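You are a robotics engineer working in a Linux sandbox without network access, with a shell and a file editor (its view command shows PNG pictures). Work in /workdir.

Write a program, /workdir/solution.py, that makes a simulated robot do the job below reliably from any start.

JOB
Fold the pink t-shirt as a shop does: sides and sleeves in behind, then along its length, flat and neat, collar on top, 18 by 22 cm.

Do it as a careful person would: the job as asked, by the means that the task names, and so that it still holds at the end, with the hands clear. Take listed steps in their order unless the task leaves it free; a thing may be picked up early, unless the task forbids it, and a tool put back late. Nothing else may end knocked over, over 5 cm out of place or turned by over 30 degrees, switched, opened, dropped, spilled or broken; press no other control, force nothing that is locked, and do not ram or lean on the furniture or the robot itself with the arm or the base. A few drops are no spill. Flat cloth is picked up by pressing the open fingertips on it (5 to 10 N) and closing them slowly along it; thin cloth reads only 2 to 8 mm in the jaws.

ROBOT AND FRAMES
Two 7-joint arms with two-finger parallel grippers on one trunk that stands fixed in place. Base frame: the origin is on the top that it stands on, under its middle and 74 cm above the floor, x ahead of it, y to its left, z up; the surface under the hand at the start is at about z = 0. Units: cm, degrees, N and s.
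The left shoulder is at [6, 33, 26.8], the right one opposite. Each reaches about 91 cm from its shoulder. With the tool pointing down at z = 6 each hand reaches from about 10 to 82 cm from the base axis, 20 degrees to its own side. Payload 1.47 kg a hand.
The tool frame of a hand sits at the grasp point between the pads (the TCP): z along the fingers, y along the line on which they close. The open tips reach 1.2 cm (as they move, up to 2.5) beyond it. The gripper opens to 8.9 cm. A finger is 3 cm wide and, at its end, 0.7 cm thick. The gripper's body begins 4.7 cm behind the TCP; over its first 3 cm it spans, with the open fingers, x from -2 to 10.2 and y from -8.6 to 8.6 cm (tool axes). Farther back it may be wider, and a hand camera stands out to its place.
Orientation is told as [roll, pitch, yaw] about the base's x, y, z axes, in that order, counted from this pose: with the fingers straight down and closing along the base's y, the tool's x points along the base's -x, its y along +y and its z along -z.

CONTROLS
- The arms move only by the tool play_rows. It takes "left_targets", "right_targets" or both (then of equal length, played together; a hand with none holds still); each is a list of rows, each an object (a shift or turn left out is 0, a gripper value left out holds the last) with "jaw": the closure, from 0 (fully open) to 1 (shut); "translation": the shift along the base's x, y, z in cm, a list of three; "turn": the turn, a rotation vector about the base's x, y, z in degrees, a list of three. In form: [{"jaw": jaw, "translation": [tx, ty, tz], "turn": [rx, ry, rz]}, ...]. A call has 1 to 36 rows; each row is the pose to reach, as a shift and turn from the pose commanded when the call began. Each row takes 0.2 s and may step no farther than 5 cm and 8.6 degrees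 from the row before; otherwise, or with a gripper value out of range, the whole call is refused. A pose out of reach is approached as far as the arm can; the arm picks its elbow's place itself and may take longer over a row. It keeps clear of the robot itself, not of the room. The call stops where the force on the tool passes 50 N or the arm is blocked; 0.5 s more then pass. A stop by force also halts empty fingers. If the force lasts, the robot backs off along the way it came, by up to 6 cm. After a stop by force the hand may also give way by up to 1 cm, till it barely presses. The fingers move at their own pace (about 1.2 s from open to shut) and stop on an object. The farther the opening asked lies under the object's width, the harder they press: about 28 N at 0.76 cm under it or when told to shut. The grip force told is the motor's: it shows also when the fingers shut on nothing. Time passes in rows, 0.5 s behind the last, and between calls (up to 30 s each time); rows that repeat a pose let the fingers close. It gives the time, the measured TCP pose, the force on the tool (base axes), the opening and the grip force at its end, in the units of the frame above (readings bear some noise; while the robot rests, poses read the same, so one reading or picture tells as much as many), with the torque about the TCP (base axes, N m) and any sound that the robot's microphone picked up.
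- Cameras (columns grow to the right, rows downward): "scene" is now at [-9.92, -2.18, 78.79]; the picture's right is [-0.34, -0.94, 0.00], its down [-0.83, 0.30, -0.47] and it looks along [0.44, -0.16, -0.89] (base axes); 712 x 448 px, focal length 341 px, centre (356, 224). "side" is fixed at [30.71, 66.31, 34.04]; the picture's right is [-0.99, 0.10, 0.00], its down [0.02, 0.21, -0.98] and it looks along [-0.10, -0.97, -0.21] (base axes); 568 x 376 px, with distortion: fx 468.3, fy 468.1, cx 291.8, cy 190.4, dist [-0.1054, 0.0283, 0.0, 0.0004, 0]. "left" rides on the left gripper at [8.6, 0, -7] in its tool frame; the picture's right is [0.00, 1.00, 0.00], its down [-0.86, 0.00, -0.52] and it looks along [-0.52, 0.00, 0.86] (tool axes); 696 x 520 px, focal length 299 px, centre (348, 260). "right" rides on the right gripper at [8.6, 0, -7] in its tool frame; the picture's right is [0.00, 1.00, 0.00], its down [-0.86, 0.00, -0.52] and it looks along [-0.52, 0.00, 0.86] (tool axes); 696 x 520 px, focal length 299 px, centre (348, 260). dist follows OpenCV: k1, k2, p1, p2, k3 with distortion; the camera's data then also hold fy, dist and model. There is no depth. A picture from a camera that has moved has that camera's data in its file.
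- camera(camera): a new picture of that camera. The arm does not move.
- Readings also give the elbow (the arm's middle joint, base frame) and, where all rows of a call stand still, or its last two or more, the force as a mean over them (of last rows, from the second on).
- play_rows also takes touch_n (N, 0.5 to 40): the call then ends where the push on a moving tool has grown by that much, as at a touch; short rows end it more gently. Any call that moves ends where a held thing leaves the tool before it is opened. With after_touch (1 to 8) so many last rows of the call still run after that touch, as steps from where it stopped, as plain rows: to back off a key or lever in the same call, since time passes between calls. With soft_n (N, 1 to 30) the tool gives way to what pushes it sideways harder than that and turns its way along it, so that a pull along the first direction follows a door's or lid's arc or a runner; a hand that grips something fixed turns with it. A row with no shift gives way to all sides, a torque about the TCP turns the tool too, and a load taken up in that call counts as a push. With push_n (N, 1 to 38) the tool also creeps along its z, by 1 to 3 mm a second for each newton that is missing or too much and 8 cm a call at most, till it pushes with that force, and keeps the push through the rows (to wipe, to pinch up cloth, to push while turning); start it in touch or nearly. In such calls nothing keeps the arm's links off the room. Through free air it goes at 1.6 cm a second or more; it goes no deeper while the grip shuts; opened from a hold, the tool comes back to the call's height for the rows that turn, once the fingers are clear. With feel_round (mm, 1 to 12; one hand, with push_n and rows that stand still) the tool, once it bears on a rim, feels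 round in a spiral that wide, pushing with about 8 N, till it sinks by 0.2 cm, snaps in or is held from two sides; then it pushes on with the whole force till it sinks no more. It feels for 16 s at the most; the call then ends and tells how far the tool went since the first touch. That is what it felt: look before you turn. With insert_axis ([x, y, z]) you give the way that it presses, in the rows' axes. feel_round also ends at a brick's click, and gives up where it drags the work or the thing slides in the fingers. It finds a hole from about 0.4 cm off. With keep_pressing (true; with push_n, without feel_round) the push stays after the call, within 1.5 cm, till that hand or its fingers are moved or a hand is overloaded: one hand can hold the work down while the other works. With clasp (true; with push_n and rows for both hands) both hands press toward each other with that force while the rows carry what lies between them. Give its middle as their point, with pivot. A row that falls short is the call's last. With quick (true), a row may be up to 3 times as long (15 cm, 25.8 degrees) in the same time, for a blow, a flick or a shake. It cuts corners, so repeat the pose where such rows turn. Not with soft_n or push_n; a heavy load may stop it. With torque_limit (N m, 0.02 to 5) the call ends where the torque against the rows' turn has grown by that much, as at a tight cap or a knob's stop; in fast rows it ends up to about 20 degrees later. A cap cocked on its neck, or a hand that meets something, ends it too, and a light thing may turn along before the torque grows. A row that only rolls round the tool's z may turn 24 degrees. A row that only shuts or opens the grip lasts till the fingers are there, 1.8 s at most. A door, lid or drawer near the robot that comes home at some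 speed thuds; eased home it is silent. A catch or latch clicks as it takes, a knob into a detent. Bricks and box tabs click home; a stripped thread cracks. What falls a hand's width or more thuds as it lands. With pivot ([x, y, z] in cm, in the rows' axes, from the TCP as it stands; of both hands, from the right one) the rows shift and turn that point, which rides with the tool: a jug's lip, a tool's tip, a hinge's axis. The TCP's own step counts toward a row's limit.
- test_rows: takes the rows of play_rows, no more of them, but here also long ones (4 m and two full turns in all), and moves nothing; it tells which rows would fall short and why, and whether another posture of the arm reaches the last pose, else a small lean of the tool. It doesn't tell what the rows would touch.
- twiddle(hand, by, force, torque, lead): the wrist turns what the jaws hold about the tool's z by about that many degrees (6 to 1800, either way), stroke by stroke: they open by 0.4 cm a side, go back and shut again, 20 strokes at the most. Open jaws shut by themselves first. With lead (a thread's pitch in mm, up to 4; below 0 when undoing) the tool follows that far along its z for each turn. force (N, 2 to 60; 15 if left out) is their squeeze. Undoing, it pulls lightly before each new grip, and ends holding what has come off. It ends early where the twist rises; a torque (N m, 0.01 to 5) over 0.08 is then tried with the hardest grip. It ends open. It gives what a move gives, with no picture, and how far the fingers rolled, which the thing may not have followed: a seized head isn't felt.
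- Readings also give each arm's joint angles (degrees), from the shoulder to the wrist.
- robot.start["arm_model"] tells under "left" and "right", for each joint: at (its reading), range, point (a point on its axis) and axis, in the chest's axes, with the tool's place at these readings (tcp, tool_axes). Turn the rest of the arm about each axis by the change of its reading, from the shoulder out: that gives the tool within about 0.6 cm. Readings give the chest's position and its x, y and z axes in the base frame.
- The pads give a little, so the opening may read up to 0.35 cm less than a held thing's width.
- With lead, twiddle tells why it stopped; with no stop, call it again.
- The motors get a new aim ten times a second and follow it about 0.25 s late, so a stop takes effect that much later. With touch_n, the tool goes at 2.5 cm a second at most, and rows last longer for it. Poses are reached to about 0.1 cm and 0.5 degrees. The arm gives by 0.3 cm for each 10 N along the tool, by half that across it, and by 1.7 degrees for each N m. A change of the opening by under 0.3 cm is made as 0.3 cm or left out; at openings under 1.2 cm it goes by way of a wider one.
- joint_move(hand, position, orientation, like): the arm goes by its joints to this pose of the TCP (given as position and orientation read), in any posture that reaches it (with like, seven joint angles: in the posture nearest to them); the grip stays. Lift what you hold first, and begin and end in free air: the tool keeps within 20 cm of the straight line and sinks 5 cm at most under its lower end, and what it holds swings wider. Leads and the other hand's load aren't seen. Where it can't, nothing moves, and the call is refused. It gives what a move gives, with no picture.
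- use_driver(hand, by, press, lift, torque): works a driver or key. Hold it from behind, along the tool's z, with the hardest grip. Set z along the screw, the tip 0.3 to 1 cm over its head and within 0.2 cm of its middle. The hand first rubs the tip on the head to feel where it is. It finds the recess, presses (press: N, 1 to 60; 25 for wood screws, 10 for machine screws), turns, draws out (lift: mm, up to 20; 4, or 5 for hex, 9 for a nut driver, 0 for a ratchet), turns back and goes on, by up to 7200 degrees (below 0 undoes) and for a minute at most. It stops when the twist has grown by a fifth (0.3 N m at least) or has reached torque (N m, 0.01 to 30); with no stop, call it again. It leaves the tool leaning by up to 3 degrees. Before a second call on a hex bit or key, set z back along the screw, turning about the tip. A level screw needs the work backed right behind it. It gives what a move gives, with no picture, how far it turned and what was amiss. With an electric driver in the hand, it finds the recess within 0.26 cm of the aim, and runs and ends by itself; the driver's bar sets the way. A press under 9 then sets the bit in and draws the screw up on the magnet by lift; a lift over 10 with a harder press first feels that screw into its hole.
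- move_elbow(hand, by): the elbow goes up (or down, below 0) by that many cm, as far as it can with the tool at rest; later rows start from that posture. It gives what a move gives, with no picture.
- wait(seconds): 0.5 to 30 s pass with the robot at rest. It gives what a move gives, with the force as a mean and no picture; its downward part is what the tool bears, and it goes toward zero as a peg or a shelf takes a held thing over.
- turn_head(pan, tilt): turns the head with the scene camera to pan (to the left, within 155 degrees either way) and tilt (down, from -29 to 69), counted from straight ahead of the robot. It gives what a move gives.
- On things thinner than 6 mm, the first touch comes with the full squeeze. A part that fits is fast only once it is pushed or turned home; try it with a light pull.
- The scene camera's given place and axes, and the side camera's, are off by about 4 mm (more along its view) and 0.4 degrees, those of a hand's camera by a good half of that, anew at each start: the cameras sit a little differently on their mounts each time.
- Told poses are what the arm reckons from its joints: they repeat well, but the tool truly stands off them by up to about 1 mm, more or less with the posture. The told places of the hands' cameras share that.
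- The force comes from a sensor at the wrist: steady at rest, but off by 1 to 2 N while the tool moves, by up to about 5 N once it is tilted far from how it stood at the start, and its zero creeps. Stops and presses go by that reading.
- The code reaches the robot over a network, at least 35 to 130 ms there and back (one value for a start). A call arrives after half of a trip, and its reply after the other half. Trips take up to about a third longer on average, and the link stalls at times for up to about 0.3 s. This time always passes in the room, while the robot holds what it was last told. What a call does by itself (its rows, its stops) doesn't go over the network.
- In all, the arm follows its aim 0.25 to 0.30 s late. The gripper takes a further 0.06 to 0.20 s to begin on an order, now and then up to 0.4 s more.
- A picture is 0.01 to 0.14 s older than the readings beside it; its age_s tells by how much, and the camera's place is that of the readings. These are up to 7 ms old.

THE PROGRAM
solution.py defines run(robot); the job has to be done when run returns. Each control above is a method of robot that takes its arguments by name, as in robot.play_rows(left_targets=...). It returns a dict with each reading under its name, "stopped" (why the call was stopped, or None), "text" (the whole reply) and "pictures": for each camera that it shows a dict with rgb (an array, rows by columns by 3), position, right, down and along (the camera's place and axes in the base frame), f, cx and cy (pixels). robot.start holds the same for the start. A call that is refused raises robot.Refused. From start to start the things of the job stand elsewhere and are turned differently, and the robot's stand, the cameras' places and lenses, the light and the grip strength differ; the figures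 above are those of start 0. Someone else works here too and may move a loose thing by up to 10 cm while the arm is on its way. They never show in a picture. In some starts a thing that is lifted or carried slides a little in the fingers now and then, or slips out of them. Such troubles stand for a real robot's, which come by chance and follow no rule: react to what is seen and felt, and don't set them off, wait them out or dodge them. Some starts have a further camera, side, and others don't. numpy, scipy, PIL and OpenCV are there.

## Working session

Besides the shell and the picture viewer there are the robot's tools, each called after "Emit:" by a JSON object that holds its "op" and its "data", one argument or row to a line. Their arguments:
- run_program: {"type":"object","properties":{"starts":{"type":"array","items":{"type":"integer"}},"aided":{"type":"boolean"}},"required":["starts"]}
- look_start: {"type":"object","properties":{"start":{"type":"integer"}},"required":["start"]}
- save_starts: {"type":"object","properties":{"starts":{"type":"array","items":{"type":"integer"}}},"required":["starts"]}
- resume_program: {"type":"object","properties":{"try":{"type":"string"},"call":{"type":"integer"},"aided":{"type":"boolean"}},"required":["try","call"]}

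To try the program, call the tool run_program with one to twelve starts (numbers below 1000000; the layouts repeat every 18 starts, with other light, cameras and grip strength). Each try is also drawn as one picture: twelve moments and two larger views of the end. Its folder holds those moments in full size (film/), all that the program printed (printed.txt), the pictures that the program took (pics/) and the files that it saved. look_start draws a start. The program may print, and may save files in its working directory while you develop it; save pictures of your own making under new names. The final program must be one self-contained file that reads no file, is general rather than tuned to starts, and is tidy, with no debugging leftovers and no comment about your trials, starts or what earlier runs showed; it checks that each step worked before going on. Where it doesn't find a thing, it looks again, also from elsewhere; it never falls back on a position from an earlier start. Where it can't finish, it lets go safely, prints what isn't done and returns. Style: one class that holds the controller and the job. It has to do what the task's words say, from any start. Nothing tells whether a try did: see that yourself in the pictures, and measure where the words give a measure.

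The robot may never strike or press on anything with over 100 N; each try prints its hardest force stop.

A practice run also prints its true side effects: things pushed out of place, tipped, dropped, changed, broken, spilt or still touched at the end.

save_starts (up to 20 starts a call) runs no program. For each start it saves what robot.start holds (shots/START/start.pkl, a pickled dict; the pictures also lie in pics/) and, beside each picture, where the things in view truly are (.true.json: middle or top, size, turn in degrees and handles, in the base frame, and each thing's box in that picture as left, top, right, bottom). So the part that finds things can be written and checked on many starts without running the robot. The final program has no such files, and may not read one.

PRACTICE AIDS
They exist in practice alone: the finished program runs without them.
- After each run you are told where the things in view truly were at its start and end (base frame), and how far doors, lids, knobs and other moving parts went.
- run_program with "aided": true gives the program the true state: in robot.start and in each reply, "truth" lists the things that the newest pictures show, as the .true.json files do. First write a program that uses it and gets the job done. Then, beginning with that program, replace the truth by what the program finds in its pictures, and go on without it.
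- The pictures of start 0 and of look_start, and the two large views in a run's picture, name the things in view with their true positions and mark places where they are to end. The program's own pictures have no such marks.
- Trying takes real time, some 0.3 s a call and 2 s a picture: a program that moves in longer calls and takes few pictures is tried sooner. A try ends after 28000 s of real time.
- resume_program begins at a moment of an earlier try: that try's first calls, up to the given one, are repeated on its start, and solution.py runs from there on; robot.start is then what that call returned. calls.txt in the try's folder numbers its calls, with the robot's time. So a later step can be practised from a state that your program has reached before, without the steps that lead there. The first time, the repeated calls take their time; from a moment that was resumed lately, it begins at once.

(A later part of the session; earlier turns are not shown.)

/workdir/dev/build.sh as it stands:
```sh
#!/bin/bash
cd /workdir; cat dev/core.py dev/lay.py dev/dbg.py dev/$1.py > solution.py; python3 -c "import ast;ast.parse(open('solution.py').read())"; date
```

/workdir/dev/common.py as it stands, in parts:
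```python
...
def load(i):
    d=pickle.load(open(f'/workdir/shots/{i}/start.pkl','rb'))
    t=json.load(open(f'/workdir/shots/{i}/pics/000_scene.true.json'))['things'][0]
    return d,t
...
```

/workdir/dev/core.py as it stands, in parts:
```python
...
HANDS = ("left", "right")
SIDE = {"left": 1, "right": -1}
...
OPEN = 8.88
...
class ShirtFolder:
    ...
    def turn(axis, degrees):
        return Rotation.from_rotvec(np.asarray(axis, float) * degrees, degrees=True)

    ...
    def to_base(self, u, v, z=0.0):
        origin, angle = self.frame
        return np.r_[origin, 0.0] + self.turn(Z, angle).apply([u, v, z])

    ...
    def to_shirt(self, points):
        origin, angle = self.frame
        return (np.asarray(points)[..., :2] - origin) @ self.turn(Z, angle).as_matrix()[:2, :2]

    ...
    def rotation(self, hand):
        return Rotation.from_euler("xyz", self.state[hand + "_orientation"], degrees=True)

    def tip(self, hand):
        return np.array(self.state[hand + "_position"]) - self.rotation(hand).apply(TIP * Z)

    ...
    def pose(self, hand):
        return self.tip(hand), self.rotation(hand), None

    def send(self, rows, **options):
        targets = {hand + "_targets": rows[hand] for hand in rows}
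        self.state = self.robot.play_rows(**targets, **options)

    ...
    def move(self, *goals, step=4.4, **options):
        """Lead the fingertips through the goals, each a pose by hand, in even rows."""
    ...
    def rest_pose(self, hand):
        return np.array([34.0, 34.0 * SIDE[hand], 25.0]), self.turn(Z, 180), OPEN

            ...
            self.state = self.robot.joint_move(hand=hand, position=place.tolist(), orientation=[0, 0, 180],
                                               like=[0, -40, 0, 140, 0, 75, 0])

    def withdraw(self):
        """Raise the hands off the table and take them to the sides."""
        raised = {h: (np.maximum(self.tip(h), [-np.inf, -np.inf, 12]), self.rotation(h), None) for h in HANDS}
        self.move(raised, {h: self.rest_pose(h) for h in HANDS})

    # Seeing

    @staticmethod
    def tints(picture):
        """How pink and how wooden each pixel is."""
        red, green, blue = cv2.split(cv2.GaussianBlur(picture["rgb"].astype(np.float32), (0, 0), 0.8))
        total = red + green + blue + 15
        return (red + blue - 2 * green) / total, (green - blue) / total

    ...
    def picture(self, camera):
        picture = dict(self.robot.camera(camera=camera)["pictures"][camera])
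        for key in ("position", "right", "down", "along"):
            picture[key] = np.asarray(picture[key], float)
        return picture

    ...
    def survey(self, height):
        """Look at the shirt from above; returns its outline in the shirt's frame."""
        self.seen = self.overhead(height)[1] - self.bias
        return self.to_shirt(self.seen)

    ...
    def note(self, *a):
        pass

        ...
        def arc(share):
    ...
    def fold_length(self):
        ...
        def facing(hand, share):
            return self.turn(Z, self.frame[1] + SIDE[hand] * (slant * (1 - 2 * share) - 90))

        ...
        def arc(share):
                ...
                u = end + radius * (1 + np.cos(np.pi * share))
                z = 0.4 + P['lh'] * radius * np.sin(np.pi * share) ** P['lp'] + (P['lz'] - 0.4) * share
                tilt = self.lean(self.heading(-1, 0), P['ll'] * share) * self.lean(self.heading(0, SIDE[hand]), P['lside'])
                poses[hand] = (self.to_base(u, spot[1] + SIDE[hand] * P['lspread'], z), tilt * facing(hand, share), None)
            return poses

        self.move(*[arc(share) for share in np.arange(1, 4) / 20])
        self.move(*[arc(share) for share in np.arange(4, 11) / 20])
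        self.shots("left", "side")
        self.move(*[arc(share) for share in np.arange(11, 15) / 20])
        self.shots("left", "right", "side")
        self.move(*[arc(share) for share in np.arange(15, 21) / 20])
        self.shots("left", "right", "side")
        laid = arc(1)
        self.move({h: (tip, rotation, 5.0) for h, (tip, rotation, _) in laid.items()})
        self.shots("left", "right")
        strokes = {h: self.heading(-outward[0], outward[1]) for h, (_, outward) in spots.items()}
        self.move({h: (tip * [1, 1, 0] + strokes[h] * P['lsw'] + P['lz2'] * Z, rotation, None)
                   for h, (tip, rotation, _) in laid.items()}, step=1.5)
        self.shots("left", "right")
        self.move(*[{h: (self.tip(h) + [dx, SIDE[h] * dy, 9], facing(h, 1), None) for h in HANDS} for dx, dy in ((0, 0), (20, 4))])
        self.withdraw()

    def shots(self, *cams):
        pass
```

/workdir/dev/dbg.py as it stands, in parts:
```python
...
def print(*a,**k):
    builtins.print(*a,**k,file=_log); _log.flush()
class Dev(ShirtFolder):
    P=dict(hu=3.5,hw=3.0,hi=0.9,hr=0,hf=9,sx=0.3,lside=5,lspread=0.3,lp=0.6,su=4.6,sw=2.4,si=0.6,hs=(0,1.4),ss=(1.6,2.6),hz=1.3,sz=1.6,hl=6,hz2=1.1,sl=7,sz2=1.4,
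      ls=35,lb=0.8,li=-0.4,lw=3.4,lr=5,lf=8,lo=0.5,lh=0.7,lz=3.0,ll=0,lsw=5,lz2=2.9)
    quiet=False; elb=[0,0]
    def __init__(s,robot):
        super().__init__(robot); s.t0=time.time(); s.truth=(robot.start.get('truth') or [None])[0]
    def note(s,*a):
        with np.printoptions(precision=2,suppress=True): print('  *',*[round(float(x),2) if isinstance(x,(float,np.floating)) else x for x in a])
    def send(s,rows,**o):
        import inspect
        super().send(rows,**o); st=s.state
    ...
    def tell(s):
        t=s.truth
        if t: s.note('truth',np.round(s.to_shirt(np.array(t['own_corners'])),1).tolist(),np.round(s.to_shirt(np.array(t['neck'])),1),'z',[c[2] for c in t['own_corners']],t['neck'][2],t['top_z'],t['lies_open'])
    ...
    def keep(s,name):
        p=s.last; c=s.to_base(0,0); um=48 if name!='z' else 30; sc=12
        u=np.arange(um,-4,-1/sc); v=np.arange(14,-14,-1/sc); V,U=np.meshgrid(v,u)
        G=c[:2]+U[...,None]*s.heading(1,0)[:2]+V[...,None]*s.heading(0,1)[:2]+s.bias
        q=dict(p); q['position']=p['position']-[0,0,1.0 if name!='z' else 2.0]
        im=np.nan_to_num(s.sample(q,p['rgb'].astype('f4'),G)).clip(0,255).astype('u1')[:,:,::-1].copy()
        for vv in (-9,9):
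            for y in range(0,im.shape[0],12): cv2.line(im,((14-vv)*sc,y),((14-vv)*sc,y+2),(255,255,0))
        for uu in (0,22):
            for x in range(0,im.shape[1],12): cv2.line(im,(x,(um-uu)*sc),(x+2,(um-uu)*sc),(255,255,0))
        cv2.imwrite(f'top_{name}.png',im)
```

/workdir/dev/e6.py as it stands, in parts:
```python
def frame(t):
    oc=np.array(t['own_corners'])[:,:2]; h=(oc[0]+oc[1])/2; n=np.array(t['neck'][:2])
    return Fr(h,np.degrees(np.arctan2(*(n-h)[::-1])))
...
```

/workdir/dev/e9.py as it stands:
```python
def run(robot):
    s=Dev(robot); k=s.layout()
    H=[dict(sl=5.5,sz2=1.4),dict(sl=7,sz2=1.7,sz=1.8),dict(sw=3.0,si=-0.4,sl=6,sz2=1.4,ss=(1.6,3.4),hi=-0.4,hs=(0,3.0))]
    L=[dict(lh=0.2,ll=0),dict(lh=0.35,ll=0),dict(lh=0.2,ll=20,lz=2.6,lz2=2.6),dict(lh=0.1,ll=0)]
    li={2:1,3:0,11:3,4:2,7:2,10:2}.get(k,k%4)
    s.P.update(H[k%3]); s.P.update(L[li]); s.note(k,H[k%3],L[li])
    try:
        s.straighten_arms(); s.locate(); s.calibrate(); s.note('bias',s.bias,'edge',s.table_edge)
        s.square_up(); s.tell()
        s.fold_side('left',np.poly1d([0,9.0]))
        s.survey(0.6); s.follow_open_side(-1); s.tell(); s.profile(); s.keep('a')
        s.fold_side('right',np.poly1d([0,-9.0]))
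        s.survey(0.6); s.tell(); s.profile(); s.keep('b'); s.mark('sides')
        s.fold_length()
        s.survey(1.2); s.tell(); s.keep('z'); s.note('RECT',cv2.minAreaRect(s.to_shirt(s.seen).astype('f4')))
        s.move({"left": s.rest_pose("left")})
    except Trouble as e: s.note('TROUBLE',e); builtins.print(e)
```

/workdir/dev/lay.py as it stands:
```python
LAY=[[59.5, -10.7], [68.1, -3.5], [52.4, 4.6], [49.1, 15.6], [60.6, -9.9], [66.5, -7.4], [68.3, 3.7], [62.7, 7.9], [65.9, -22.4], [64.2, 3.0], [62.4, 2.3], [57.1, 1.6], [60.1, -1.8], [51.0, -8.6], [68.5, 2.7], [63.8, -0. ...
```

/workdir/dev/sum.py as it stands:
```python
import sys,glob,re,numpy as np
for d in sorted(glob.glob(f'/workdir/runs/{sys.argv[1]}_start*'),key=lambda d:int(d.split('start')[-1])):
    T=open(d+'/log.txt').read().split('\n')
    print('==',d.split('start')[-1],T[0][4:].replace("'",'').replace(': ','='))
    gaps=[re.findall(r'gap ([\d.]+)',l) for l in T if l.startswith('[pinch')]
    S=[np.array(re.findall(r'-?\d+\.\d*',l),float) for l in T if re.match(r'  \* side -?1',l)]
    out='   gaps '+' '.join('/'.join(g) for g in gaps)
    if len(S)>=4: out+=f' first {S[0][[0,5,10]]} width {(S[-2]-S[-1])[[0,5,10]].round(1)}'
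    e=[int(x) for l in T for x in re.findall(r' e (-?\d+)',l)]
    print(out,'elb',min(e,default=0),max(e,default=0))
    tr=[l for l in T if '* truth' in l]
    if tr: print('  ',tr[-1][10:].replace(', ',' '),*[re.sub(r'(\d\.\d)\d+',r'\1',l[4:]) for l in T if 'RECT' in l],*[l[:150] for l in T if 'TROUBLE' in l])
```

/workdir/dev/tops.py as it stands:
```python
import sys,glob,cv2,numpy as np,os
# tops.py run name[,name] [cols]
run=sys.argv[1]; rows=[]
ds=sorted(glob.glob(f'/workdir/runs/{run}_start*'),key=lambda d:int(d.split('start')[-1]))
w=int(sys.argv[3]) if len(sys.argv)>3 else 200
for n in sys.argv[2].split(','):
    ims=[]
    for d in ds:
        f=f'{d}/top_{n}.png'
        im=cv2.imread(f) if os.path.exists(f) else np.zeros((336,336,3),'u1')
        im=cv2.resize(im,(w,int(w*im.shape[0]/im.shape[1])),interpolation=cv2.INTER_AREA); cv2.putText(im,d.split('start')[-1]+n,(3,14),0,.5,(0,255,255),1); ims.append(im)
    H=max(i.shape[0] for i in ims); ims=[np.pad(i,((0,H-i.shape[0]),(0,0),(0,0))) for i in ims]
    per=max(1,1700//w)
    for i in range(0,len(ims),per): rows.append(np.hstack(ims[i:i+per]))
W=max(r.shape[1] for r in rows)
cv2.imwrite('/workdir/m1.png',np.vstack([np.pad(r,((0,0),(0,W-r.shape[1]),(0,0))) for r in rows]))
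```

View /workdir/m0.png

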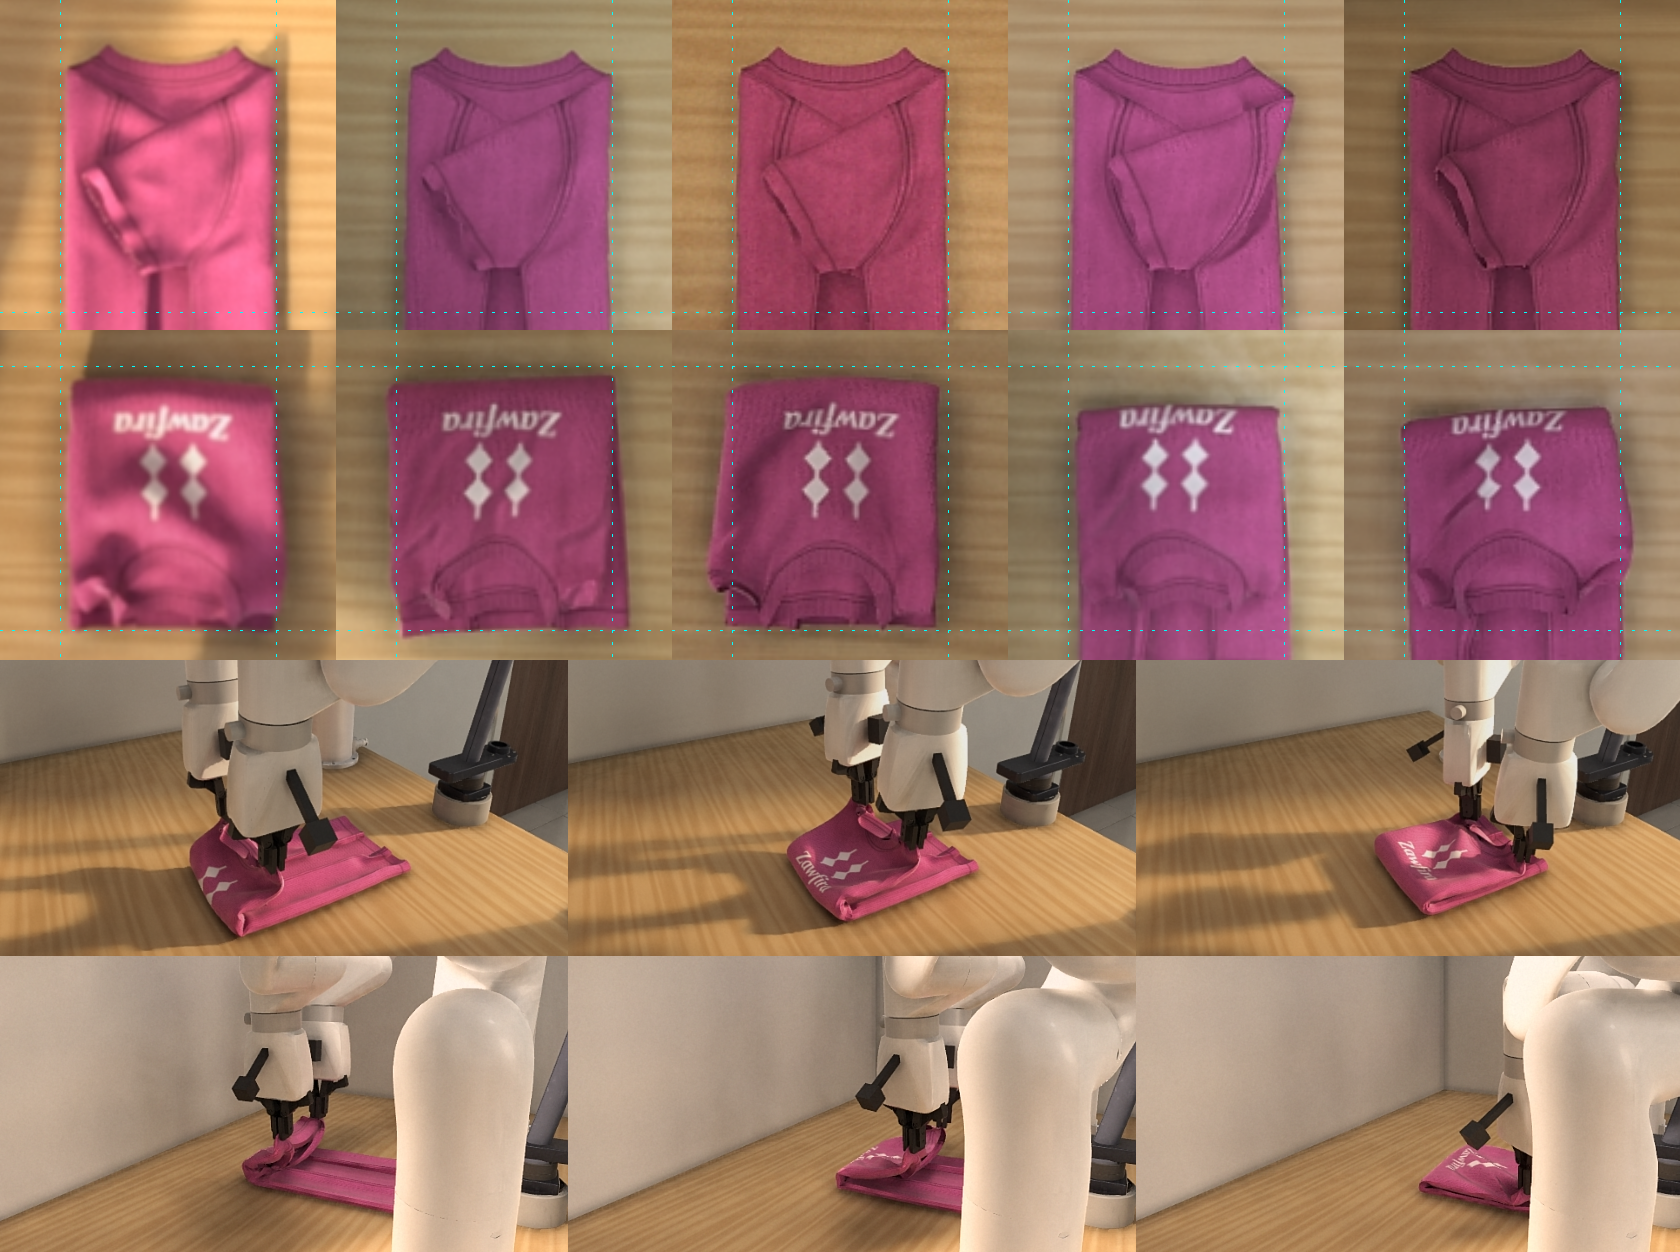

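```bash
cd /workdir && python3 - <<'EOF'
s=open('dev/core.py').read()
old=s[s.index('    def withdraw(self):'):s.index('    # Seeing')]
new='''    def withdraw(self, hands=HANDS):
        """Raise the hands off the table and take them to the sides, with the elbows up and off the walls."""
        raised = {h: (np.maximum(self.tip(h), [-np.inf, -np.inf, 12]), self.rotation(h), None) for h in hands}
        self.move(raised, {h: (np.array([40.0, 19.0 * SIDE[h], 20.0]), self.turn(Z, 180), OPEN) for h in hands})
        for hand in hands:
            if SIDE[hand] * self.state[hand + "_elbow"][1] > 35:
                self.state = self.robot.move_elbow(hand=hand, by=15)
        self.move({h: self.rest_pose(h) for h in hands})

'''
s=s.replace(old,new)
s=s.replace('''        self.move(*[{h: (self.tip(h) + [dx, SIDE[h] * dy, 9], facing(h, 1), None) for h in HANDS} for dx, dy in ((0, 0), (20, 4))])
''','')
s=s.replace('''        self.shots("left", "side")
''','').replace('''        self.shots("left", "right", "side")
        self.move(*[arc(share) for share in np.arange(15''','''        self.move(*[arc(share) for share in np.arange(15''')
s=s.replace('''    def shots(self, *cams):''','''    def pat(self, u, v, force, opening, yaw=90):
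        poses = {h: (self.to_base(u, SIDE[h] * v, 2.0), self.turn(Z, self.frame[1] - yaw * SIDE[h]), opening) for h in HANDS}
        self.move(*[{h: (tip + rise * Z, rotation, o) for h, (tip, rotation, o) in poses.items()} for rise in (6, 0)])
        self.send({hand: [{}] * 6 for hand in poses}, push_n=force)
        self.move({h: (tip + 6 * Z, rotation, o) for h, (tip, rotation, o) in poses.items()})

    def shots(self, *cams):''')
open('dev/core.py','w').write(s)
d=open('dev/dbg.py').read()
d=d.replace("hs=(0,1.4),ss=(1.6,2.6),hz=1.3,sz=1.6,hl=6,hz2=1.1,sl=7,sz2=1.4","hs=(0,2.0),ss=(1.1,2.8),hz=1.3,sz=1.8,hl=6,hz2=1.1,sl=7,sz2=1.7").replace("lo=0.5,lh=0.7","lo=1.3,lh=0.38")
d=d.replace("um=48 if name!='z' else 30","um=48 if name<'x' else 26").replace("1.0 if name!='z' else 2.0","1.0 if name<'x' else 2.0")
open('dev/dbg.py','w').write(d)
e=open('dev/e9.py').read()
a=e.index("    H=["); b=e.index("    try:")
e=e[:a]+'''    H=[dict(hz2=1.1),dict(hz2=1.5,hz=1.6,hs=(0,1.6))]
    L=[dict(ll=0),dict(ll=28,lz=2.6,lz2=2.6),dict(lz=2.4,lz2=2.2,lsw=6.5),dict(lw=2.8)]
    li={2:0,3:2,11:3,4:1,7:1,10:1,0:0,1:0,5:2,6:2,8:3,9:3}[k]
    s.P.update(H[k%2]); s.P.update(L[li]); s.note(k,H[k%2],L[li])
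'''+e[b:]
e=e.replace('''        s.move({"left": s.rest_pose("left")})
''','''        s.move({"left": s.rest_pose("left")}); s.shots('side')
        s.pat(2.8,7,8,1.5); s.shots('side'); s.picture('left'); s.tell()
        s.pat(19,7,8,1.5); s.withdraw(); s.shots('side')
        s.survey(1.2); s.tell(); s.keep('y'); s.note('RECT',cv2.minAreaRect(s.to_shirt(s.seen).astype('f4')))
''')
open('dev/e9.py','w').write(e)
m=open('dev/sum.py').read()
m=m.replace("    if tr: print(","    print('   topz',[l.split()[-2] for l in tr[1:]],end='')\n    if tr: print(")
open('dev/sum.py','w').write(m)
EOF
dev/build.sh e9
```

```text
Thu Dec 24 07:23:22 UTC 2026
```

Emit:
{"op": "run_program", "data": {
  "starts": [0,1,2,3,4,5,6,7,8,9,10,11],
  "aided": true
}}

```text
start 0: the program ran to its end; ended at 144 s after 102 calls; force stops 0; side effects: none; picture: runs/015_start0/film.png
truly, at the start (base frame, cm): pink t-shirt middle [39.4, -8.0, 0.2], its own corners (two of the hem, then the upper outer ends) [[14.2, -21.4, 0.2], [18.7, 11.6, 0.2], [54.2, 15.5, 0.3], [47.4, -34.5, 0.3]], the middle of its top edge [59.5, -10.7, 0.2], 100% lying open
truly, at the end (base frame, cm): pink t-shirt middle [29.8, -0.1, 1.2], its own corners (two of the hem, then the upper outer ends) [[19.3, -3.9, 1.1], [19.6, 3.6, 1.8], [26.3, -5.3, 1.5], [28.9, 2.9, 0.7]], the middle of its top edge [19.7, 0.7, 0.7], 27% lying open

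start 1: the program ran to its end; ended at 138 s after 104 calls; force stops 0; side effects: none; picture: runs/015_start1/film.png
truly, at the start (base frame, cm): pink t-shirt middle [47.9, -2.0, 0.2], its own corners (two of the hem, then the upper outer ends) [[23.6, -17.0, 0.2], [26.0, 16.2, 0.2], [61.2, 22.3, 0.3], [57.6, -28.0, 0.3]], the middle of its top edge [68.1, -3.5, 0.2], 100% lying open
truly, at the end (base frame, cm): pink t-shirt middle [31.3, -0.1, 1.2], its own corners (two of the hem, then the upper outer ends) [[20.8, -3.3, 1.6], [21.1, 3.3, 1.6], [28.3, -4.7, 2.0], [30.4, 2.4, 0.5]], the middle of its top edge [20.6, 0.3, 1.2], 28% lying open

start 2: the program ran to its end; ended at 153 s after 104 calls; force stops 0; side effects: none; picture: runs/015_start2/film.png
truly, at the start (base frame, cm): pink t-shirt middle [33.1, -1.6, 0.2], its own corners (two of the hem, then the upper outer ends) [[16.1, -24.5, 0.2], [6.0, 7.2, 0.2], [36.4, 25.9, 0.3], [51.7, -22.2, 0.3]], the middle of its top edge [52.4, 4.6, 0.2], 100% lying open
truly, at the end (base frame, cm): pink t-shirt middle [25.3, 0.0, 1.2], its own corners (two of the hem, then the upper outer ends) [[14.9, -3.5, 1.6], [14.9, 3.8, 1.7], [22.6, -5.1, 2.0], [27.1, 0.2, 1.4]], the middle of its top edge [14.8, 0.5, 0.8], 28% lying open

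start 3: the program ran to its end; ended at 61 s after 37 calls; force stops 0; side effects: pressed on wally- with the arm or base; picture: runs/015_start3/film.png
truly, at the start (base frame, cm): pink t-shirt middle [30.7, 7.2, 0.2], its own corners (two of the hem, then the upper outer ends) [[16.6, -17.6, 0.2], [2.7, 12.6, 0.2], [30.5, 34.9, 0.3], [51.6, -11.0, 0.2]], the middle of its top edge [49.1, 15.6, 0.2], 100% lying open
truly, at the end (base frame, cm): pink t-shirt middle [37.1, -2.8, 0.4], its own corners (two of the hem, then the upper outer ends) [[14.0, -16.4, 0.2], [14.3, 3.6, 1.8], [47.7, -5.5, 1.8], [48.8, -24.8, 0.2]], the middle of its top edge [57.2, 0.5, 0.2], 81% lying open
the left hand fell short (stopped in row 8 (right hand): the arm was blocked (forearm on something outside); the commanded pose is now the measured one)

start 4: the program ran to its end; ended at 109 s after 76 calls; force stops 0; side effects: ts tee is still touched; picture: runs/015_start4/film.png
truly, at the start (base frame, cm): pink t-shirt middle [40.7, -6.0, 0.2], its own corners (two of the hem, then the upper outer ends) [[14.8, -17.9, 0.2], [21.1, 14.7, 0.2], [56.8, 16.6, 0.3], [47.2, -33.0, 0.3]], the middle of its top edge [60.6, -9.9, 0.2], 100% lying open
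truly, at the end (base frame, cm): pink t-shirt middle [30.7, 0.2, 1.8], its own corners (two of the hem, then the upper outer ends) [[20.1, -2.9, 1.8], [20.3, 3.8, 1.8], [27.2, -4.4, 3.2], [30.7, 2.0, 0.5]], the middle of its top edge [20.9, -0.1, 5.5], 26% lying open
the left hand fell short (out of reach)

start 5: the program ran to its end; ended at 154 s after 109 calls; force stops 0; side effects: none; picture: runs/015_start5/film.png
truly, at the start (base frame, cm): pink t-shirt middle [47.1, -1.7, 0.2], its own corners (two of the hem, then the upper outer ends) [[20.2, -11.1, 0.2], [29.6, 20.9, 0.2], [65.3, 19.3, 0.3], [50.9, -29.1, 0.3]], the middle of its top edge [66.5, -7.4, 0.2], 100% lying open
truly, at the end (base frame, cm): pink t-shirt middle [31.4, 0.4, 1.2], its own corners (two of the hem, then the upper outer ends) [[20.2, -2.8, 1.9], [20.7, 3.9, 1.8], [29.1, -5.2, 1.9], [33.1, 1.9, 1.5]], the middle of its top edge [21.6, 0.7, 0.6], 28% lying open

start 6: the program ran to its end; ended at 142 s after 102 calls; force stops 0; side effects: none; picture: runs/015_start6/film.png
truly, at the start (base frame, cm): pink t-shirt middle [48.2, 0.9, 0.2], its own corners (two of the hem, then the upper outer ends) [[27.6, -18.8, 0.2], [23.0, 14.2, 0.2], [56.1, 27.5, 0.3], [63.0, -22.5, 0.3]], the middle of its top edge [68.3, 3.7, 0.2], 100% lying open
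truly, at the end (base frame, cm): pink t-shirt middle [30.6, -0.2, 1.1], its own corners (two of the hem, then the upper outer ends) [[19.9, -3.9, 1.1], [20.2, 4.1, 1.6], [27.8, -5.9, 1.5], [28.8, 3.9, 1.2]], the middle of its top edge [20.1, 0.5, 0.8], 28% lying open

start 7: the program ran to its end; ended at 118 s after 81 calls; force stops 0; side effects: none; picture: runs/015_start7/film.png
truly, at the start (base frame, cm): pink t-shirt middle [43.1, 2.9, 0.2], its own corners (two of the hem, then the upper outer ends) [[24.8, -19.0, 0.2], [16.5, 13.2, 0.2], [47.9, 30.1, 0.3], [60.5, -18.7, 0.3]], the middle of its top edge [62.7, 7.9, 0.2], 100% lying open
truly, at the end (base frame, cm): pink t-shirt middle [31.0, -0.3, 1.3], its own corners (two of the hem, then the upper outer ends) [[20.3, -3.7, 1.7], [20.2, 3.5, 1.4], [27.6, -5.1, 1.9], [29.5, 2.0, 0.8]], the middle of its top edge [23.1, -0.2, 1.0], 27% lying open
the left hand fell short (out of reach)

start 8: the program ran to its end; ended at 153 s after 107 calls; force stops 0; side effects: none; picture: runs/015_start8/film.png
truly, at the start (base frame, cm): pink t-shirt middle [46.9, -15.5, 0.2], its own corners (two of the hem, then the upper outer ends) [[19.4, -23.3, 0.2], [30.8, 8.0, 0.2], [66.3, 4.3, 0.3], [49.0, -43.1, 0.4]], the middle of its top edge [65.9, -22.4, 0.2], 100% lying open
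truly, at the end (base frame, cm): pink t-shirt middle [30.4, 0.3, 1.1], its own corners (two of the hem, then the upper outer ends) [[19.4, -4.6, 1.8], [18.8, 2.6, 1.8], [28.1, -5.0, 2.0], [30.4, 4.4, 0.9]], the middle of its top edge [20.4, 0.4, 1.0], 29% lying open

start 9: the program ran to its end; ended at 147 s after 102 calls; force stops 0; side effects: none; picture: runs/015_start9/film.png
truly, at the start (base frame, cm): pink t-shirt middle [44.4, -1.5, 0.2], its own corners (two of the hem, then the upper outer ends) [[25.5, -22.8, 0.2], [18.1, 9.7, 0.2], [50.1, 25.7, 0.3], [61.1, -23.6, 0.3]], the middle of its top edge [64.2, 3.0, 0.2], 100% lying open
truly, at the end (base frame, cm): pink t-shirt middle [30.7, -0.3, 1.2], its own corners (two of the hem, then the upper outer ends) [[19.9, -3.4, 1.7], [19.8, 2.6, 1.8], [28.7, -5.9, 1.5], [28.8, 2.4, 0.5]], the middle of its top edge [20.4, -0.6, 1.1], 28% lying open

start 10: the program ran to its end; ended at 114 s after 81 calls; force stops 0; side effects: none; picture: runs/015_start10/film.png
truly, at the start (base frame, cm): pink t-shirt middle [42.1, 2.0, 0.2], its own corners (two of the hem, then the upper outer ends) [[19.2, -14.9, 0.2], [18.8, 18.4, 0.2], [53.3, 27.4, 0.3], [53.8, -23.0, 0.2]], the middle of its top edge [62.4, 2.3, 0.2], 100% lying open
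truly, at the end (base frame, cm): pink t-shirt middle [31.1, 0.3, 1.4], its own corners (two of the hem, then the upper outer ends) [[19.9, -2.3, 1.7], [20.3, 3.9, 1.6], [28.9, -5.5, 2.3], [32.9, 2.0, 0.5]], the middle of its top edge [20.5, -0.3, 1.4], 27% lying open
the right hand fell short (out of reach)

start 11: the program ran to its end; ended at 150 s after 107 calls; force stops 0; side effects: none; picture: runs/015_start11/film.png
truly, at the start (base frame, cm): pink t-shirt middle [37.1, -1.7, 0.2], its own corners (two of the hem, then the upper outer ends) [[16.9, -21.9, 0.2], [11.6, 11.0, 0.2], [44.4, 25.1, 0.3], [52.5, -24.7, 0.3]], the middle of its top edge [57.1, 1.6, 0.2], 100% lying open
truly, at the end (base frame, cm): pink t-shirt middle [25.1, -0.1, 1.3], its own corners (two of the hem, then the upper outer ends) [[14.3, -3.0, 1.8], [14.4, 3.0, 1.8], [22.4, -5.2, 2.9], [27.7, -0.6, 1.9]], the middle of its top edge [14.9, -0.5, 0.6], 27% lying open
```

```bash
cd /workdir; python3 dev/sum.py 015; python3 dev/tops.py 015 z,y 270; tail -4 runs/015_start3/log.txt | cut -c1-280; for i in 4 7; do tail -3 runs/015_start$i/log.txt | cut -c1-330; done
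```

```text
== 0 0 {hz2=1.1} {ll=0}
   gaps 0.48/0.48 0.4/0.44 0.36/0.36 first [9.1 8.6 8.9] width [18.8 17.8 17.6] elb -34 41
   topz ['1.9', '2.9', '4.2', '3.7', '3.6']   [[0.2 -4.5] [0.4 3.0] [7.2 -5.8] [9.7 2.4]] [0.5 0.1] z [1.1 1.8 1.5 0.7] 0.7 3.6 0.27 RECT ((9.9, -0.8), (19.3, 21.3), 88.7) RECT ((9.8, -0.8), (19.4, 21.9), 88.9)
== 1 1 {hz2=1.5, hz=1.6, hs=(0, 1.6)} {ll=0}
   gaps 0.43/0.43 0.55/0.43 0.35/0.43 first [8.9 9.  9.1] width [18.1 18.4 17.9] elb -33 41
   topz ['2.2', '2.6', '3.9', '3.9', '3.2']   [[0.4 -4.0] [0.6 2.6] [8.0 -5.3] [10.0 1.8]] [ 0.2 -0.4] z [1.6 1.6 2.0 0.5] 1.2 3.2 0.28 RECT ((9.9, -0.6), (21.9, 19.5), 0.2) RECT ((10.0, -0.7), (22.1, 19.7), 0.9)
== 2 2 {hz2=1.1} {ll=0}
   gaps 0.39/0.43 0.43/0.39 0.35/0.39 first [9.3 9.3 9.1] width [18.9 18.5 17.9] elb -39 42
   topz ['1.9', '2.5', '4.1', '3.8', '3.7']   [[0.7 -4.1] [0.6 3.2] [8.4 -5.6] [12.8 -0.2]] [ 0.5 -0.1] z [1.6 1.7 2.0 1.4] 0.8 3.7 0.28 RECT ((9.9, -0.2), (21.6, 19.1), 0.0) RECT ((10.1, -0.3), (19.0, 21.9), 89.9)
== 3 3 {hz2=1.5, hz=1.6, hs=(0, 1.6)} {lz=2.4, lz2=2.2, lsw=6.5}
   gaps 0.48/0.44 elb -46 36
   topz []   [[0.0 -16.9] [-0.1 16.4] [34.1 25.0] [34.6 -25.4]] [43.2 -0.1] z [0.2 0.2 0.2 0.2] 0.2 0.8 1.0   * TROUBLE the left hand fell short (stopped in row 8 (right hand): the arm was blocked (forearm on something outside); the commanded pose is now the
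== 4 4 {hz2=1.1} {ll=28, lz=2.6, lz2=2.6}
   gaps 0.44/0.44 0.39/0.44 0.44/0.32 first [9.1 8.9 9.1] width [18.7 17.6 17.2] elb -38 40
   topz ['1.9', '2.8']   [[0.3 -3.6] [0.3 2.9] [34.0 -6.2] [34.1 6.0]] [42.9 -0.4] z [1.8 1.9 1.2 2.3] 0.2 2.8 0.53   * TROUBLE the left hand fell short (out of reach)
== 5 5 {hz2=1.5, hz=1.6, hs=(0, 1.6)} {lz=2.4, lz2=2.2, lsw=6.5}
   gaps 0.43/0.35 0.43/0.35 0.35/0.32 first [9.3 9.1 9. ] width [18.6 18.  17.8] elb -40 41
   topz ['1.8', '2.4', '4.1', '4.1', '3.4']   [[0.0 -3.7] [0.4 3.0] [9.0 -5.9] [12.8 1.3]] [ 1.4 -0.2] z [1.9 1.8 1.9 1.5] 0.6 3.4 0.28 RECT ((10.3, -0.2), (21.1, 18.8), 0.3) RECT ((10.3, -0.1), (21.3, 18.8), 1.4)
== 6 6 {hz2=1.1} {lz=2.4, lz2=2.2, lsw=6.5}
   gaps 0.46/0.34 0.46/0.46 0.42/0.3 first [9.4 8.9 8.7] width [19.  18.1 17.5] elb -35 39
   topz ['2.0', '2.8', '3.6', '3.6', '3.0']   [[-0.5 -4.2] [-0.3 3.8] [7.4 -6.2] [8.3 3.6]] [-0.3  0.2] z [1.1 1.6 1.5 1.2] 0.8 3.0 0.28 RECT ((9.3, -0.3), (19.3, 21.5), 89.2) RECT ((9.4, -0.4), (19.4, 21.7), 88.9)
== 7 7 {hz2=1.5, hz=1.6, hs=(0, 1.6)} {ll=28, lz=2.6, lz2=2.6}
   gaps 0.39/0.39 0.45/0.36 0.48/0.27 first [9.3 9.1 9.2] width [18.4 18.2 17.9] elb -33 39
   topz ['2.0', '2.6']   [[0.3 -3.1] [0.0 2.9] [33.9 -6.2] [34.0 5.7]] [42.9  0. ] z [2.3 1.9 0.8 1.8] 0.2 2.6 0.52   * TROUBLE the left hand fell short (out of reach)
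== 8 8 {hz2=1.1} {lw=2.8}
   gaps 0.43/0.37 0.43/0.37 0.28/0.37 first [9.1 9.1 9. ] width [18.9 18.4 17.6] elb -34 47
   topz ['1.8', '2.6', '4.0', '4.0', '3.1']   [[-0.7 -5.0] [-1.4 2.2] [8.0 -5.3] [10.2 4.2]] [0.2 0. ] z [1.8 1.8 2.0 0.9] 1.0 3.1 0.29 RECT ((9.4, -0.0), (21.4, 19.4), 4.0) RECT ((9.5, 0.0), (21.6, 19.6), 4.3)
== 9 9 {hz2=1.5, hz=1.6, hs=(0, 1.6)} {lw=2.8}
   gaps 0.43/0.36 0.48/0.36 0.32/0.43 first [9.1 9.2 9. ] width [18.4 17.9 17.1] elb -33 40
   topz ['1.9', '2.6', '3.9', '3.7', '3.4']   [[-0.1 -3.6] [-0.2 2.4] [8.6 -6.2] [8.8 2.1]] [ 0.4 -0.8] z [1.7 1.8 1.5 0.5] 1.1 3.4 0.28 RECT ((9.7, -0.6), (21.8, 19.6), 3.1) RECT ((10.0, -0.7), (21.5, 19.7), 3.0)
== 10 10 {hz2=1.1} {ll=28, lz=2.6, lz2=2.6}
   gaps 0.44/0.36 0.39/0.36 0.39/0.39 first [9.1 9.  8.7] width [17.8 17.9 17.3] elb -34 38
   topz ['1.8', '2.4']   [[0.2 -2.6] [0.2 2.9] [32.9 -6.6] [34.2 5.6]] [42.7 -0.7] z [1.9 1.8 0.9 1.7] 0.2 2.4 0.52   * TROUBLE the right hand fell short (out of reach)
== 11 11 {hz2=1.5, hz=1.6, hs=(0, 1.6)} {lw=2.8}
   gaps 0.38/0.35 0.49/0.35 0.35/0.38 first [9.2 9.1 8.9] width [18.2 17.8 17.6] elb -45 41
   topz ['1.9', '2.7', '4.4', '4.4', '3.9']   [[0.1 -3.3] [0.2 2.7] [8.3 -5.5] [13.5 -0.9]] [ 0.7 -0.8] z [1.8 1.8 2.9 1.9] 0.6 3.9 0.27 RECT ((10.1, -0.7), (21.3, 19.6), 1.5) RECT ((10.3, -0.6), (21.3, 19.7), 2.6)
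[fold_side] t=55.9 real=189  | r [17.9  7.1  1.9] Fz 0.0 gap 5.04 g 0.1 e -26 | l [46.7  0.2  2.1] Fz 0.2 gap 5.04 g 0.0 e 29
[fold_side] t=57.8 real=200  | r [17.9  1.   1.5] Fz -0.1 gap 5.04 g 0.1 e -29 | l [43.  -5.7  1.8] Fz 0.1 gap 5.04 g 0.2 e 27
[withdraw] t=61.1 real=215 stopped in row 8 (right hand): the arm was blocked (forearm on something outside); the commanded pose is now the measured one | l [41.7  4.3 15.3] Fz 0.3 gap 8.88 g 0.0 e 30 | r [26.9 -5.6 15.4] Fz 0.1 gap 8.88 g 0.1 e -46
  * TROUBLE the left hand fell short (stopped in row 8 (right hand): the arm was blocked (forearm on something outside); the commanded pose is now the measured one)
[fold_length] t=109.2 real=464  | l [22.9  7.1  4.8] Fz 0.2 gap 0.44 g 7.3 e 35 | r [23.2 -5.5  5.9] Fz 0.7 gap 0.32 g 27.9 e -37
    >> ['right hand out of reach, approached as far as the arm can: row 5 (row 5: joint 3, 7 at its end (1 is at the shoulder); short by 1.3 cm and 3.0 degrees)'] [array([ 32., -25.,  37., 173., -33.,  14., 156.]), array([-111.,   18.,  175.,  167.,  -55.,   27.,  175.])]
  * TROUBLE the left hand fell short (out of reach)
[fold_length] t=117.6 real=519  | l [20.7  8.   2.6] Fz 0.1 gap 5.01 g 0.0 e 34 | r [21.3 -7.9  2.6] Fz 0.0 gap 5.01 g 0.1 e -33
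    >> ["right hand out of reach, approached as far as the arm can: row 2 (row 2: the arm would meet the robot's body; short by 0.6 cm and 0.0 degrees)"] [array([ 29., -22.,  43., 174., -50.,  13., 174.]), array([ 25., -22.,  47., 174., -48.,  12., 171.])]
  * TROUBLE the left hand fell short (out of reach)
```

View /workdir/m1.png

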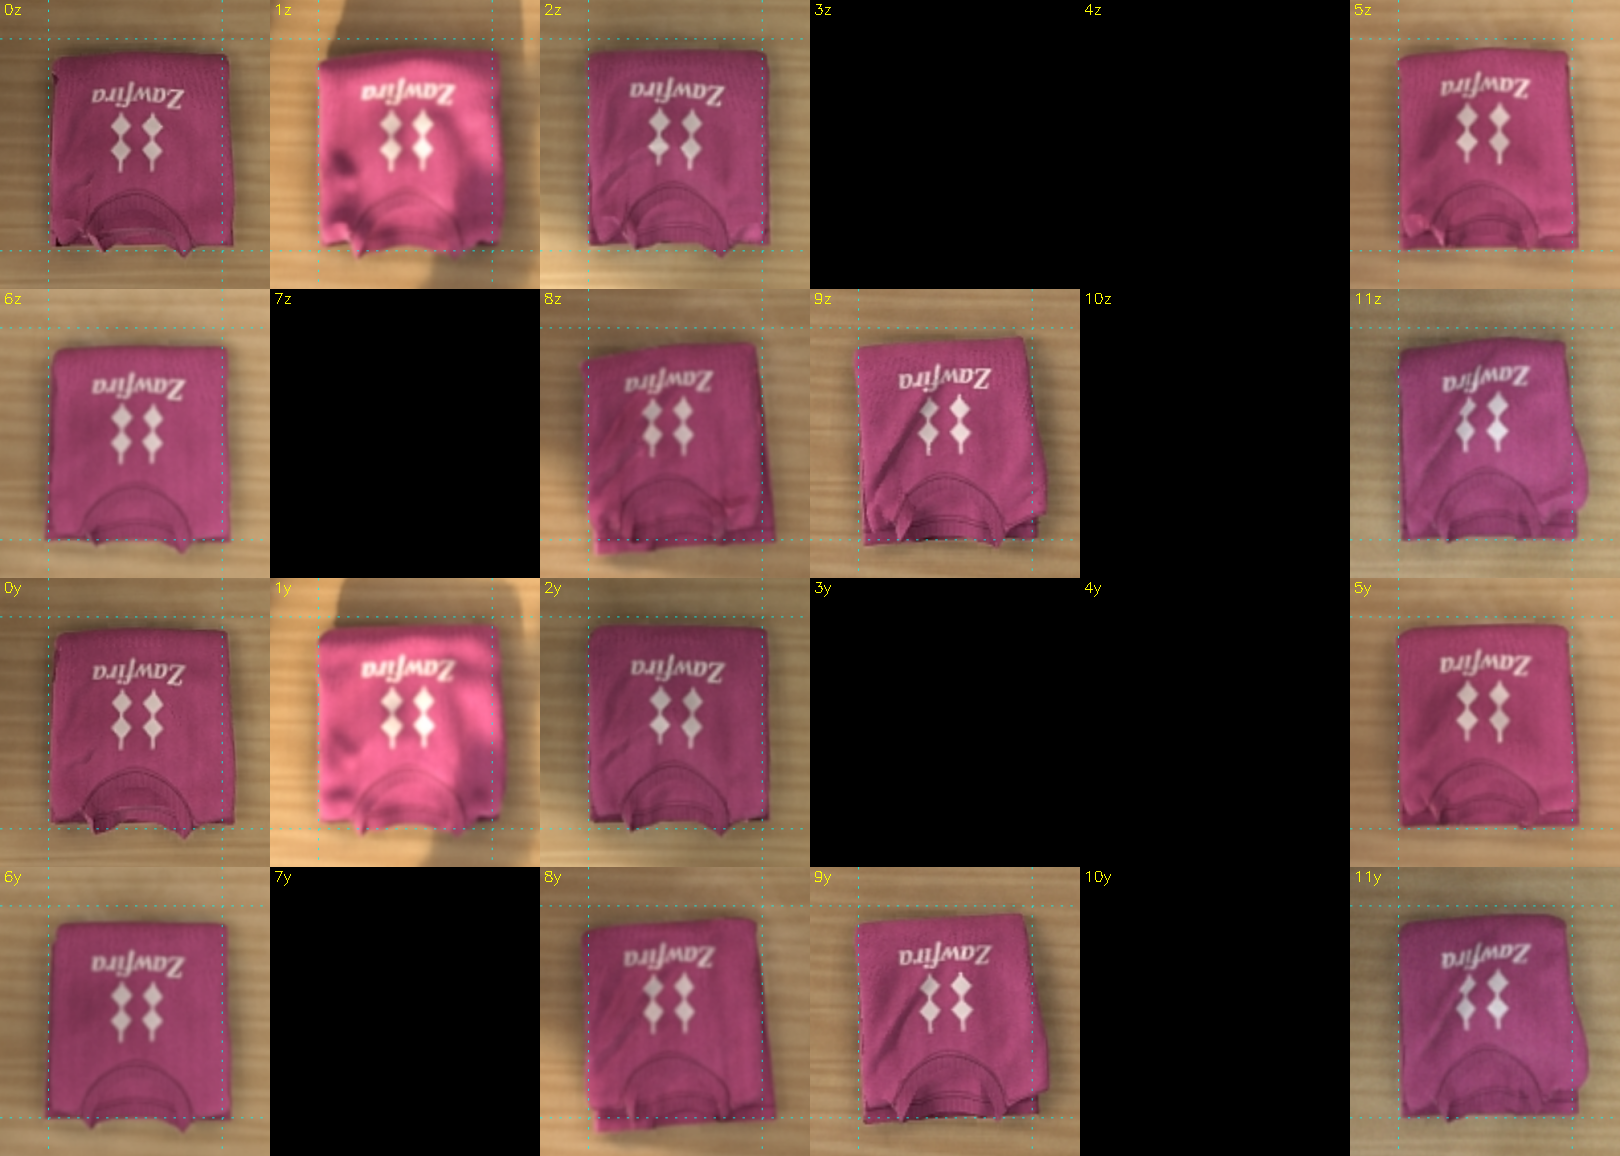

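```bash
cd /workdir && tail -4 runs/015_start3/calls.txt; python3 - <<'EOF'
import pickle,numpy as np
d=pickle.load(open('shots/3/start.pkl','rb'))
m=d['arm_model']['right']
print(m.keys() if isinstance(m,dict) else type(m))
for j in m['joints'] if 'joints' in m else []: print(j)
EOF
cat > dev/e10.py <<'EOF'
def run(robot):
    s=Dev(robot); P=builtins.print
    def show(t): P(t,*[(h[0],np.round(s.tip(h)).astype(int).tolist(),np.round(s.state[h+'_joint angles']).astype(int).tolist(),np.round(s.state[h+'_elbow']).astype(int).tolist()) for h in HANDS])
    show('start')
    s.move({h: (np.maximum(s.tip(h), [-np.inf, -np.inf, 12]), s.rotation(h), None) for h in HANDS}); show('up')
    a={h:s.pose(h) for h in HANDS}
    for k in np.arange(1,9)/8:
        g={}
        for h in HANDS:
            tv=(s.turn(Z,180)*a[h][1].inv()).as_rotvec(degrees=True)
            g[h]=(a[h][0]+k*(np.array([40.0, 19.0 * SIDE[h], 20.0])-a[h][0]),s.turn(tv,k)*a[h][1],OPEN)
        try: s.move(g)
        except Trouble as e: P(e); show(k); break
        show(k)
EOF
dev/build.sh e10
```

```text
34 57.8 s play_rows
35 57.9 s camera
36 58.0 s camera
37 61.1 s play_rows
dict_keys(['at', 'range', 'point', 'axis', 'slides', 'tcp', 'tool_axes'])
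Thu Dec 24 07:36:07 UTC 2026
```

Emit:
{"op": "resume_program", "data": {
  "try": "015_start3",
  "call": 36,
  "aided": true
}}

```text
start 3: the program ran to its end; ended at 64 s after 5 calls; force stops 0; side effects: none; picture: runs/016_start3/film.png
truly, at the start (base frame, cm): pink t-shirt middle [30.7, 7.2, 0.2], its own corners (two of the hem, then the upper outer ends) [[16.6, -17.6, 0.2], [2.7, 12.6, 0.2], [30.5, 34.9, 0.3], [51.6, -11.0, 0.2]], the middle of its top edge [49.1, 15.6, 0.2], 100% lying open
truly, at the end (base frame, cm): pink t-shirt middle [37.1, -2.8, 0.4], its own corners (two of the hem, then the upper outer ends) [[14.0, -16.4, 0.2], [14.3, 3.6, 1.8], [47.7, -5.5, 1.8], [48.8, -24.8, 0.2]], the middle of its top edge [57.2, 0.5, 0.2], 81% lying open
start ('l', [43, -6, 2], [9, 35, 41, 112, -32, 45, 36], [25, 26, 48]) ('r', [18, 1, 1], [-6, 9, 74, 151, -18, 28, 84], [12, -29, 56])
up ('l', [43, -6, 12], [3, 25, 48, 109, -22, 56, 29], [21, 28, 52]) ('r', [18, 1, 12], [-51, 26, 123, 146, -28, 53, 92], [16, -38, 54])
0.125 ('l', [43, -3, 13], [-2, 18, 50, 114, -17, 55, 28], [19, 29, 54]) ('r', [21, -1, 13], [-57, 32, 124, 146, -31, 57, 90], [17, -41, 53])
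0.25 ('l', [42, 0, 14], [-7, 11, 51, 119, -11, 54, 26], [15, 30, 55]) ('r', [23, -4, 14], [-62, 37, 125, 147, -35, 61, 87], [17, -45, 52])
0.375 ('l', [42, 4, 15], [-11, 4, 51, 124, -4, 54, 22], [12, 30, 56]) ('r', [26, -6, 15], [-67, 41, 125, 146, -37, 65, 83], [17, -47, 51])
the left hand fell short (stopped in row 1 (right hand): the arm was blocked (forearm on something outside); the commanded pose is now the measured one)
0.5 ('l', [42, 4, 15], [-12, 2, 51, 124, -2, 55, 22], [11, 30, 56]) ('r', [27, -6, 15], [-65, 40, 124, 145, -36, 65, 82], [17, -46, 51])
```

```bash
cd /workdir && cat > dev/kin.py <<'EOF'
import pickle,numpy as np
from scipy.spatial.transform import Rotation as R
from scipy.optimize import least_squares
d=pickle.load(open('/workdir/shots/3/start.pkl','rb'))
def fk(h,q):
    m=d['arm_model'][h]; Rt=np.eye(3); t=np.zeros(3); pts=[]
    for at,p,a,qi in zip(m['at'],m['point'],m['axis'],q):
        r=R.from_rotvec(np.array(a)*np.radians(qi-at)).as_matrix(); p=np.array(p)
        pts.append(Rt@p+t+[0,0,26.8]); t=t+Rt@(p-r@p); Rt=Rt@r
    return Rt@np.array(m['tcp'])+t+[0,0,26.8],Rt@np.array(m['tool_axes']).T,pts
if __name__=='__main__':
    print(d['arm_model']['right']['range'])
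    for h in ('left','right'):
        p,A,pts=fk(h,[40,-20,0,140,0,55,40+30]); print(h,p.round(1),A.round(2).tolist())
    for z in (2,7,12,20,25):
        out=[]
        for dist in (22,24,26,28,32,36,45,60):
            f=lambda x:np.r_[fk('right',[0,x[0],0,x[1],0,x[2],0])[0][[0,2]]-[6+dist,z+2.45],30*fk('right',[0,x[0],0,x[1],0,x[2],0])[1][0,2]]
            x=least_squares(f,[-10,130,60]).x; e=fk('right',[0,x[0],0,x[1],0,x[2],0])[2][3]
            out.append(f'{dist}:{e[0]-6:.0f}({x[0]:.0f},{x[1]:.0f},{x[2]:.0f})')
        print(z,*out)
EOF
python3 dev/kin.py; python3 - <<'EOF'
import cv2,numpy as np
ims=[]
for i in range(18):
    im=cv2.resize(cv2.imread(f'/workdir/shots/{i}/pics/000_scene.png'),(280,176),interpolation=cv2.INTER_AREA); cv2.putText(im,str(i),(3,16),0,.6,(0,255,255),2); ims.append(im)
cv2.imwrite('/workdir/m0.png',np.vstack([np.hstack(ims[i:i+6]) for i in (0,6,12)]))
EOF
```

```text
[[-175.0, 175.0], [-116.0, 118.0], [-175.0, 175.0], [-3.0, 181.0], [-175.0, 175.0], [-95.0, 178.0], [-175.0, 175.0]]
left [35.2  8.5 21.8] [[0.86, 0.5, 0.07], [0.5, -0.86, -0.06], [0.03, 0.08, -1.0]]
right [35.2 -8.5 21.8] [[0.87, -0.5, 0.07], [-0.5, -0.86, 0.06], [0.03, -0.08, -1.0]]
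2 22:-9(-28,179,30) 24:-6(-22,175,28) 26:-4(-18,171,26) 28:-2(-13,167,26) 32:2(-6,159,26) 36:6(1,152,27) 45:12(15,133,33) 60:22(38,95,47)
7 22:-16(-42,176,47) 24:-13(-36,172,43) 26:-10(-30,169,41) 28:-7(-24,165,39) 32:-3(-15,158,38) 36:1(-8,150,38) 45:9(8,132,41) 60:20(33,94,53)
12 22:-19(-50,170,60) 24:-16(-44,167,56) 26:-14(-38,164,54) 28:-11(-32,161,52) 32:-6(-23,154,49) 36:-2(-14,147,48) 45:7(2,129,49) 60:19(29,91,60)
20 22:-21(-54,159,76) 24:-19(-49,156,72) 26:-16(-44,154,70) 28:-14(-39,151,68) 32:-10(-29,145,64) 36:-6(-21,138,63) 45:4(-3,121,62) 60:17(26,83,71)
25 22:-21(-54,150,83) 24:-19(-49,148,81) 26:-17(-44,146,78) 28:-15(-40,143,76) 32:-11(-31,138,73) 36:-7(-23,132,71) 45:3(-5,115,70) 60:17(25,76,79)
```

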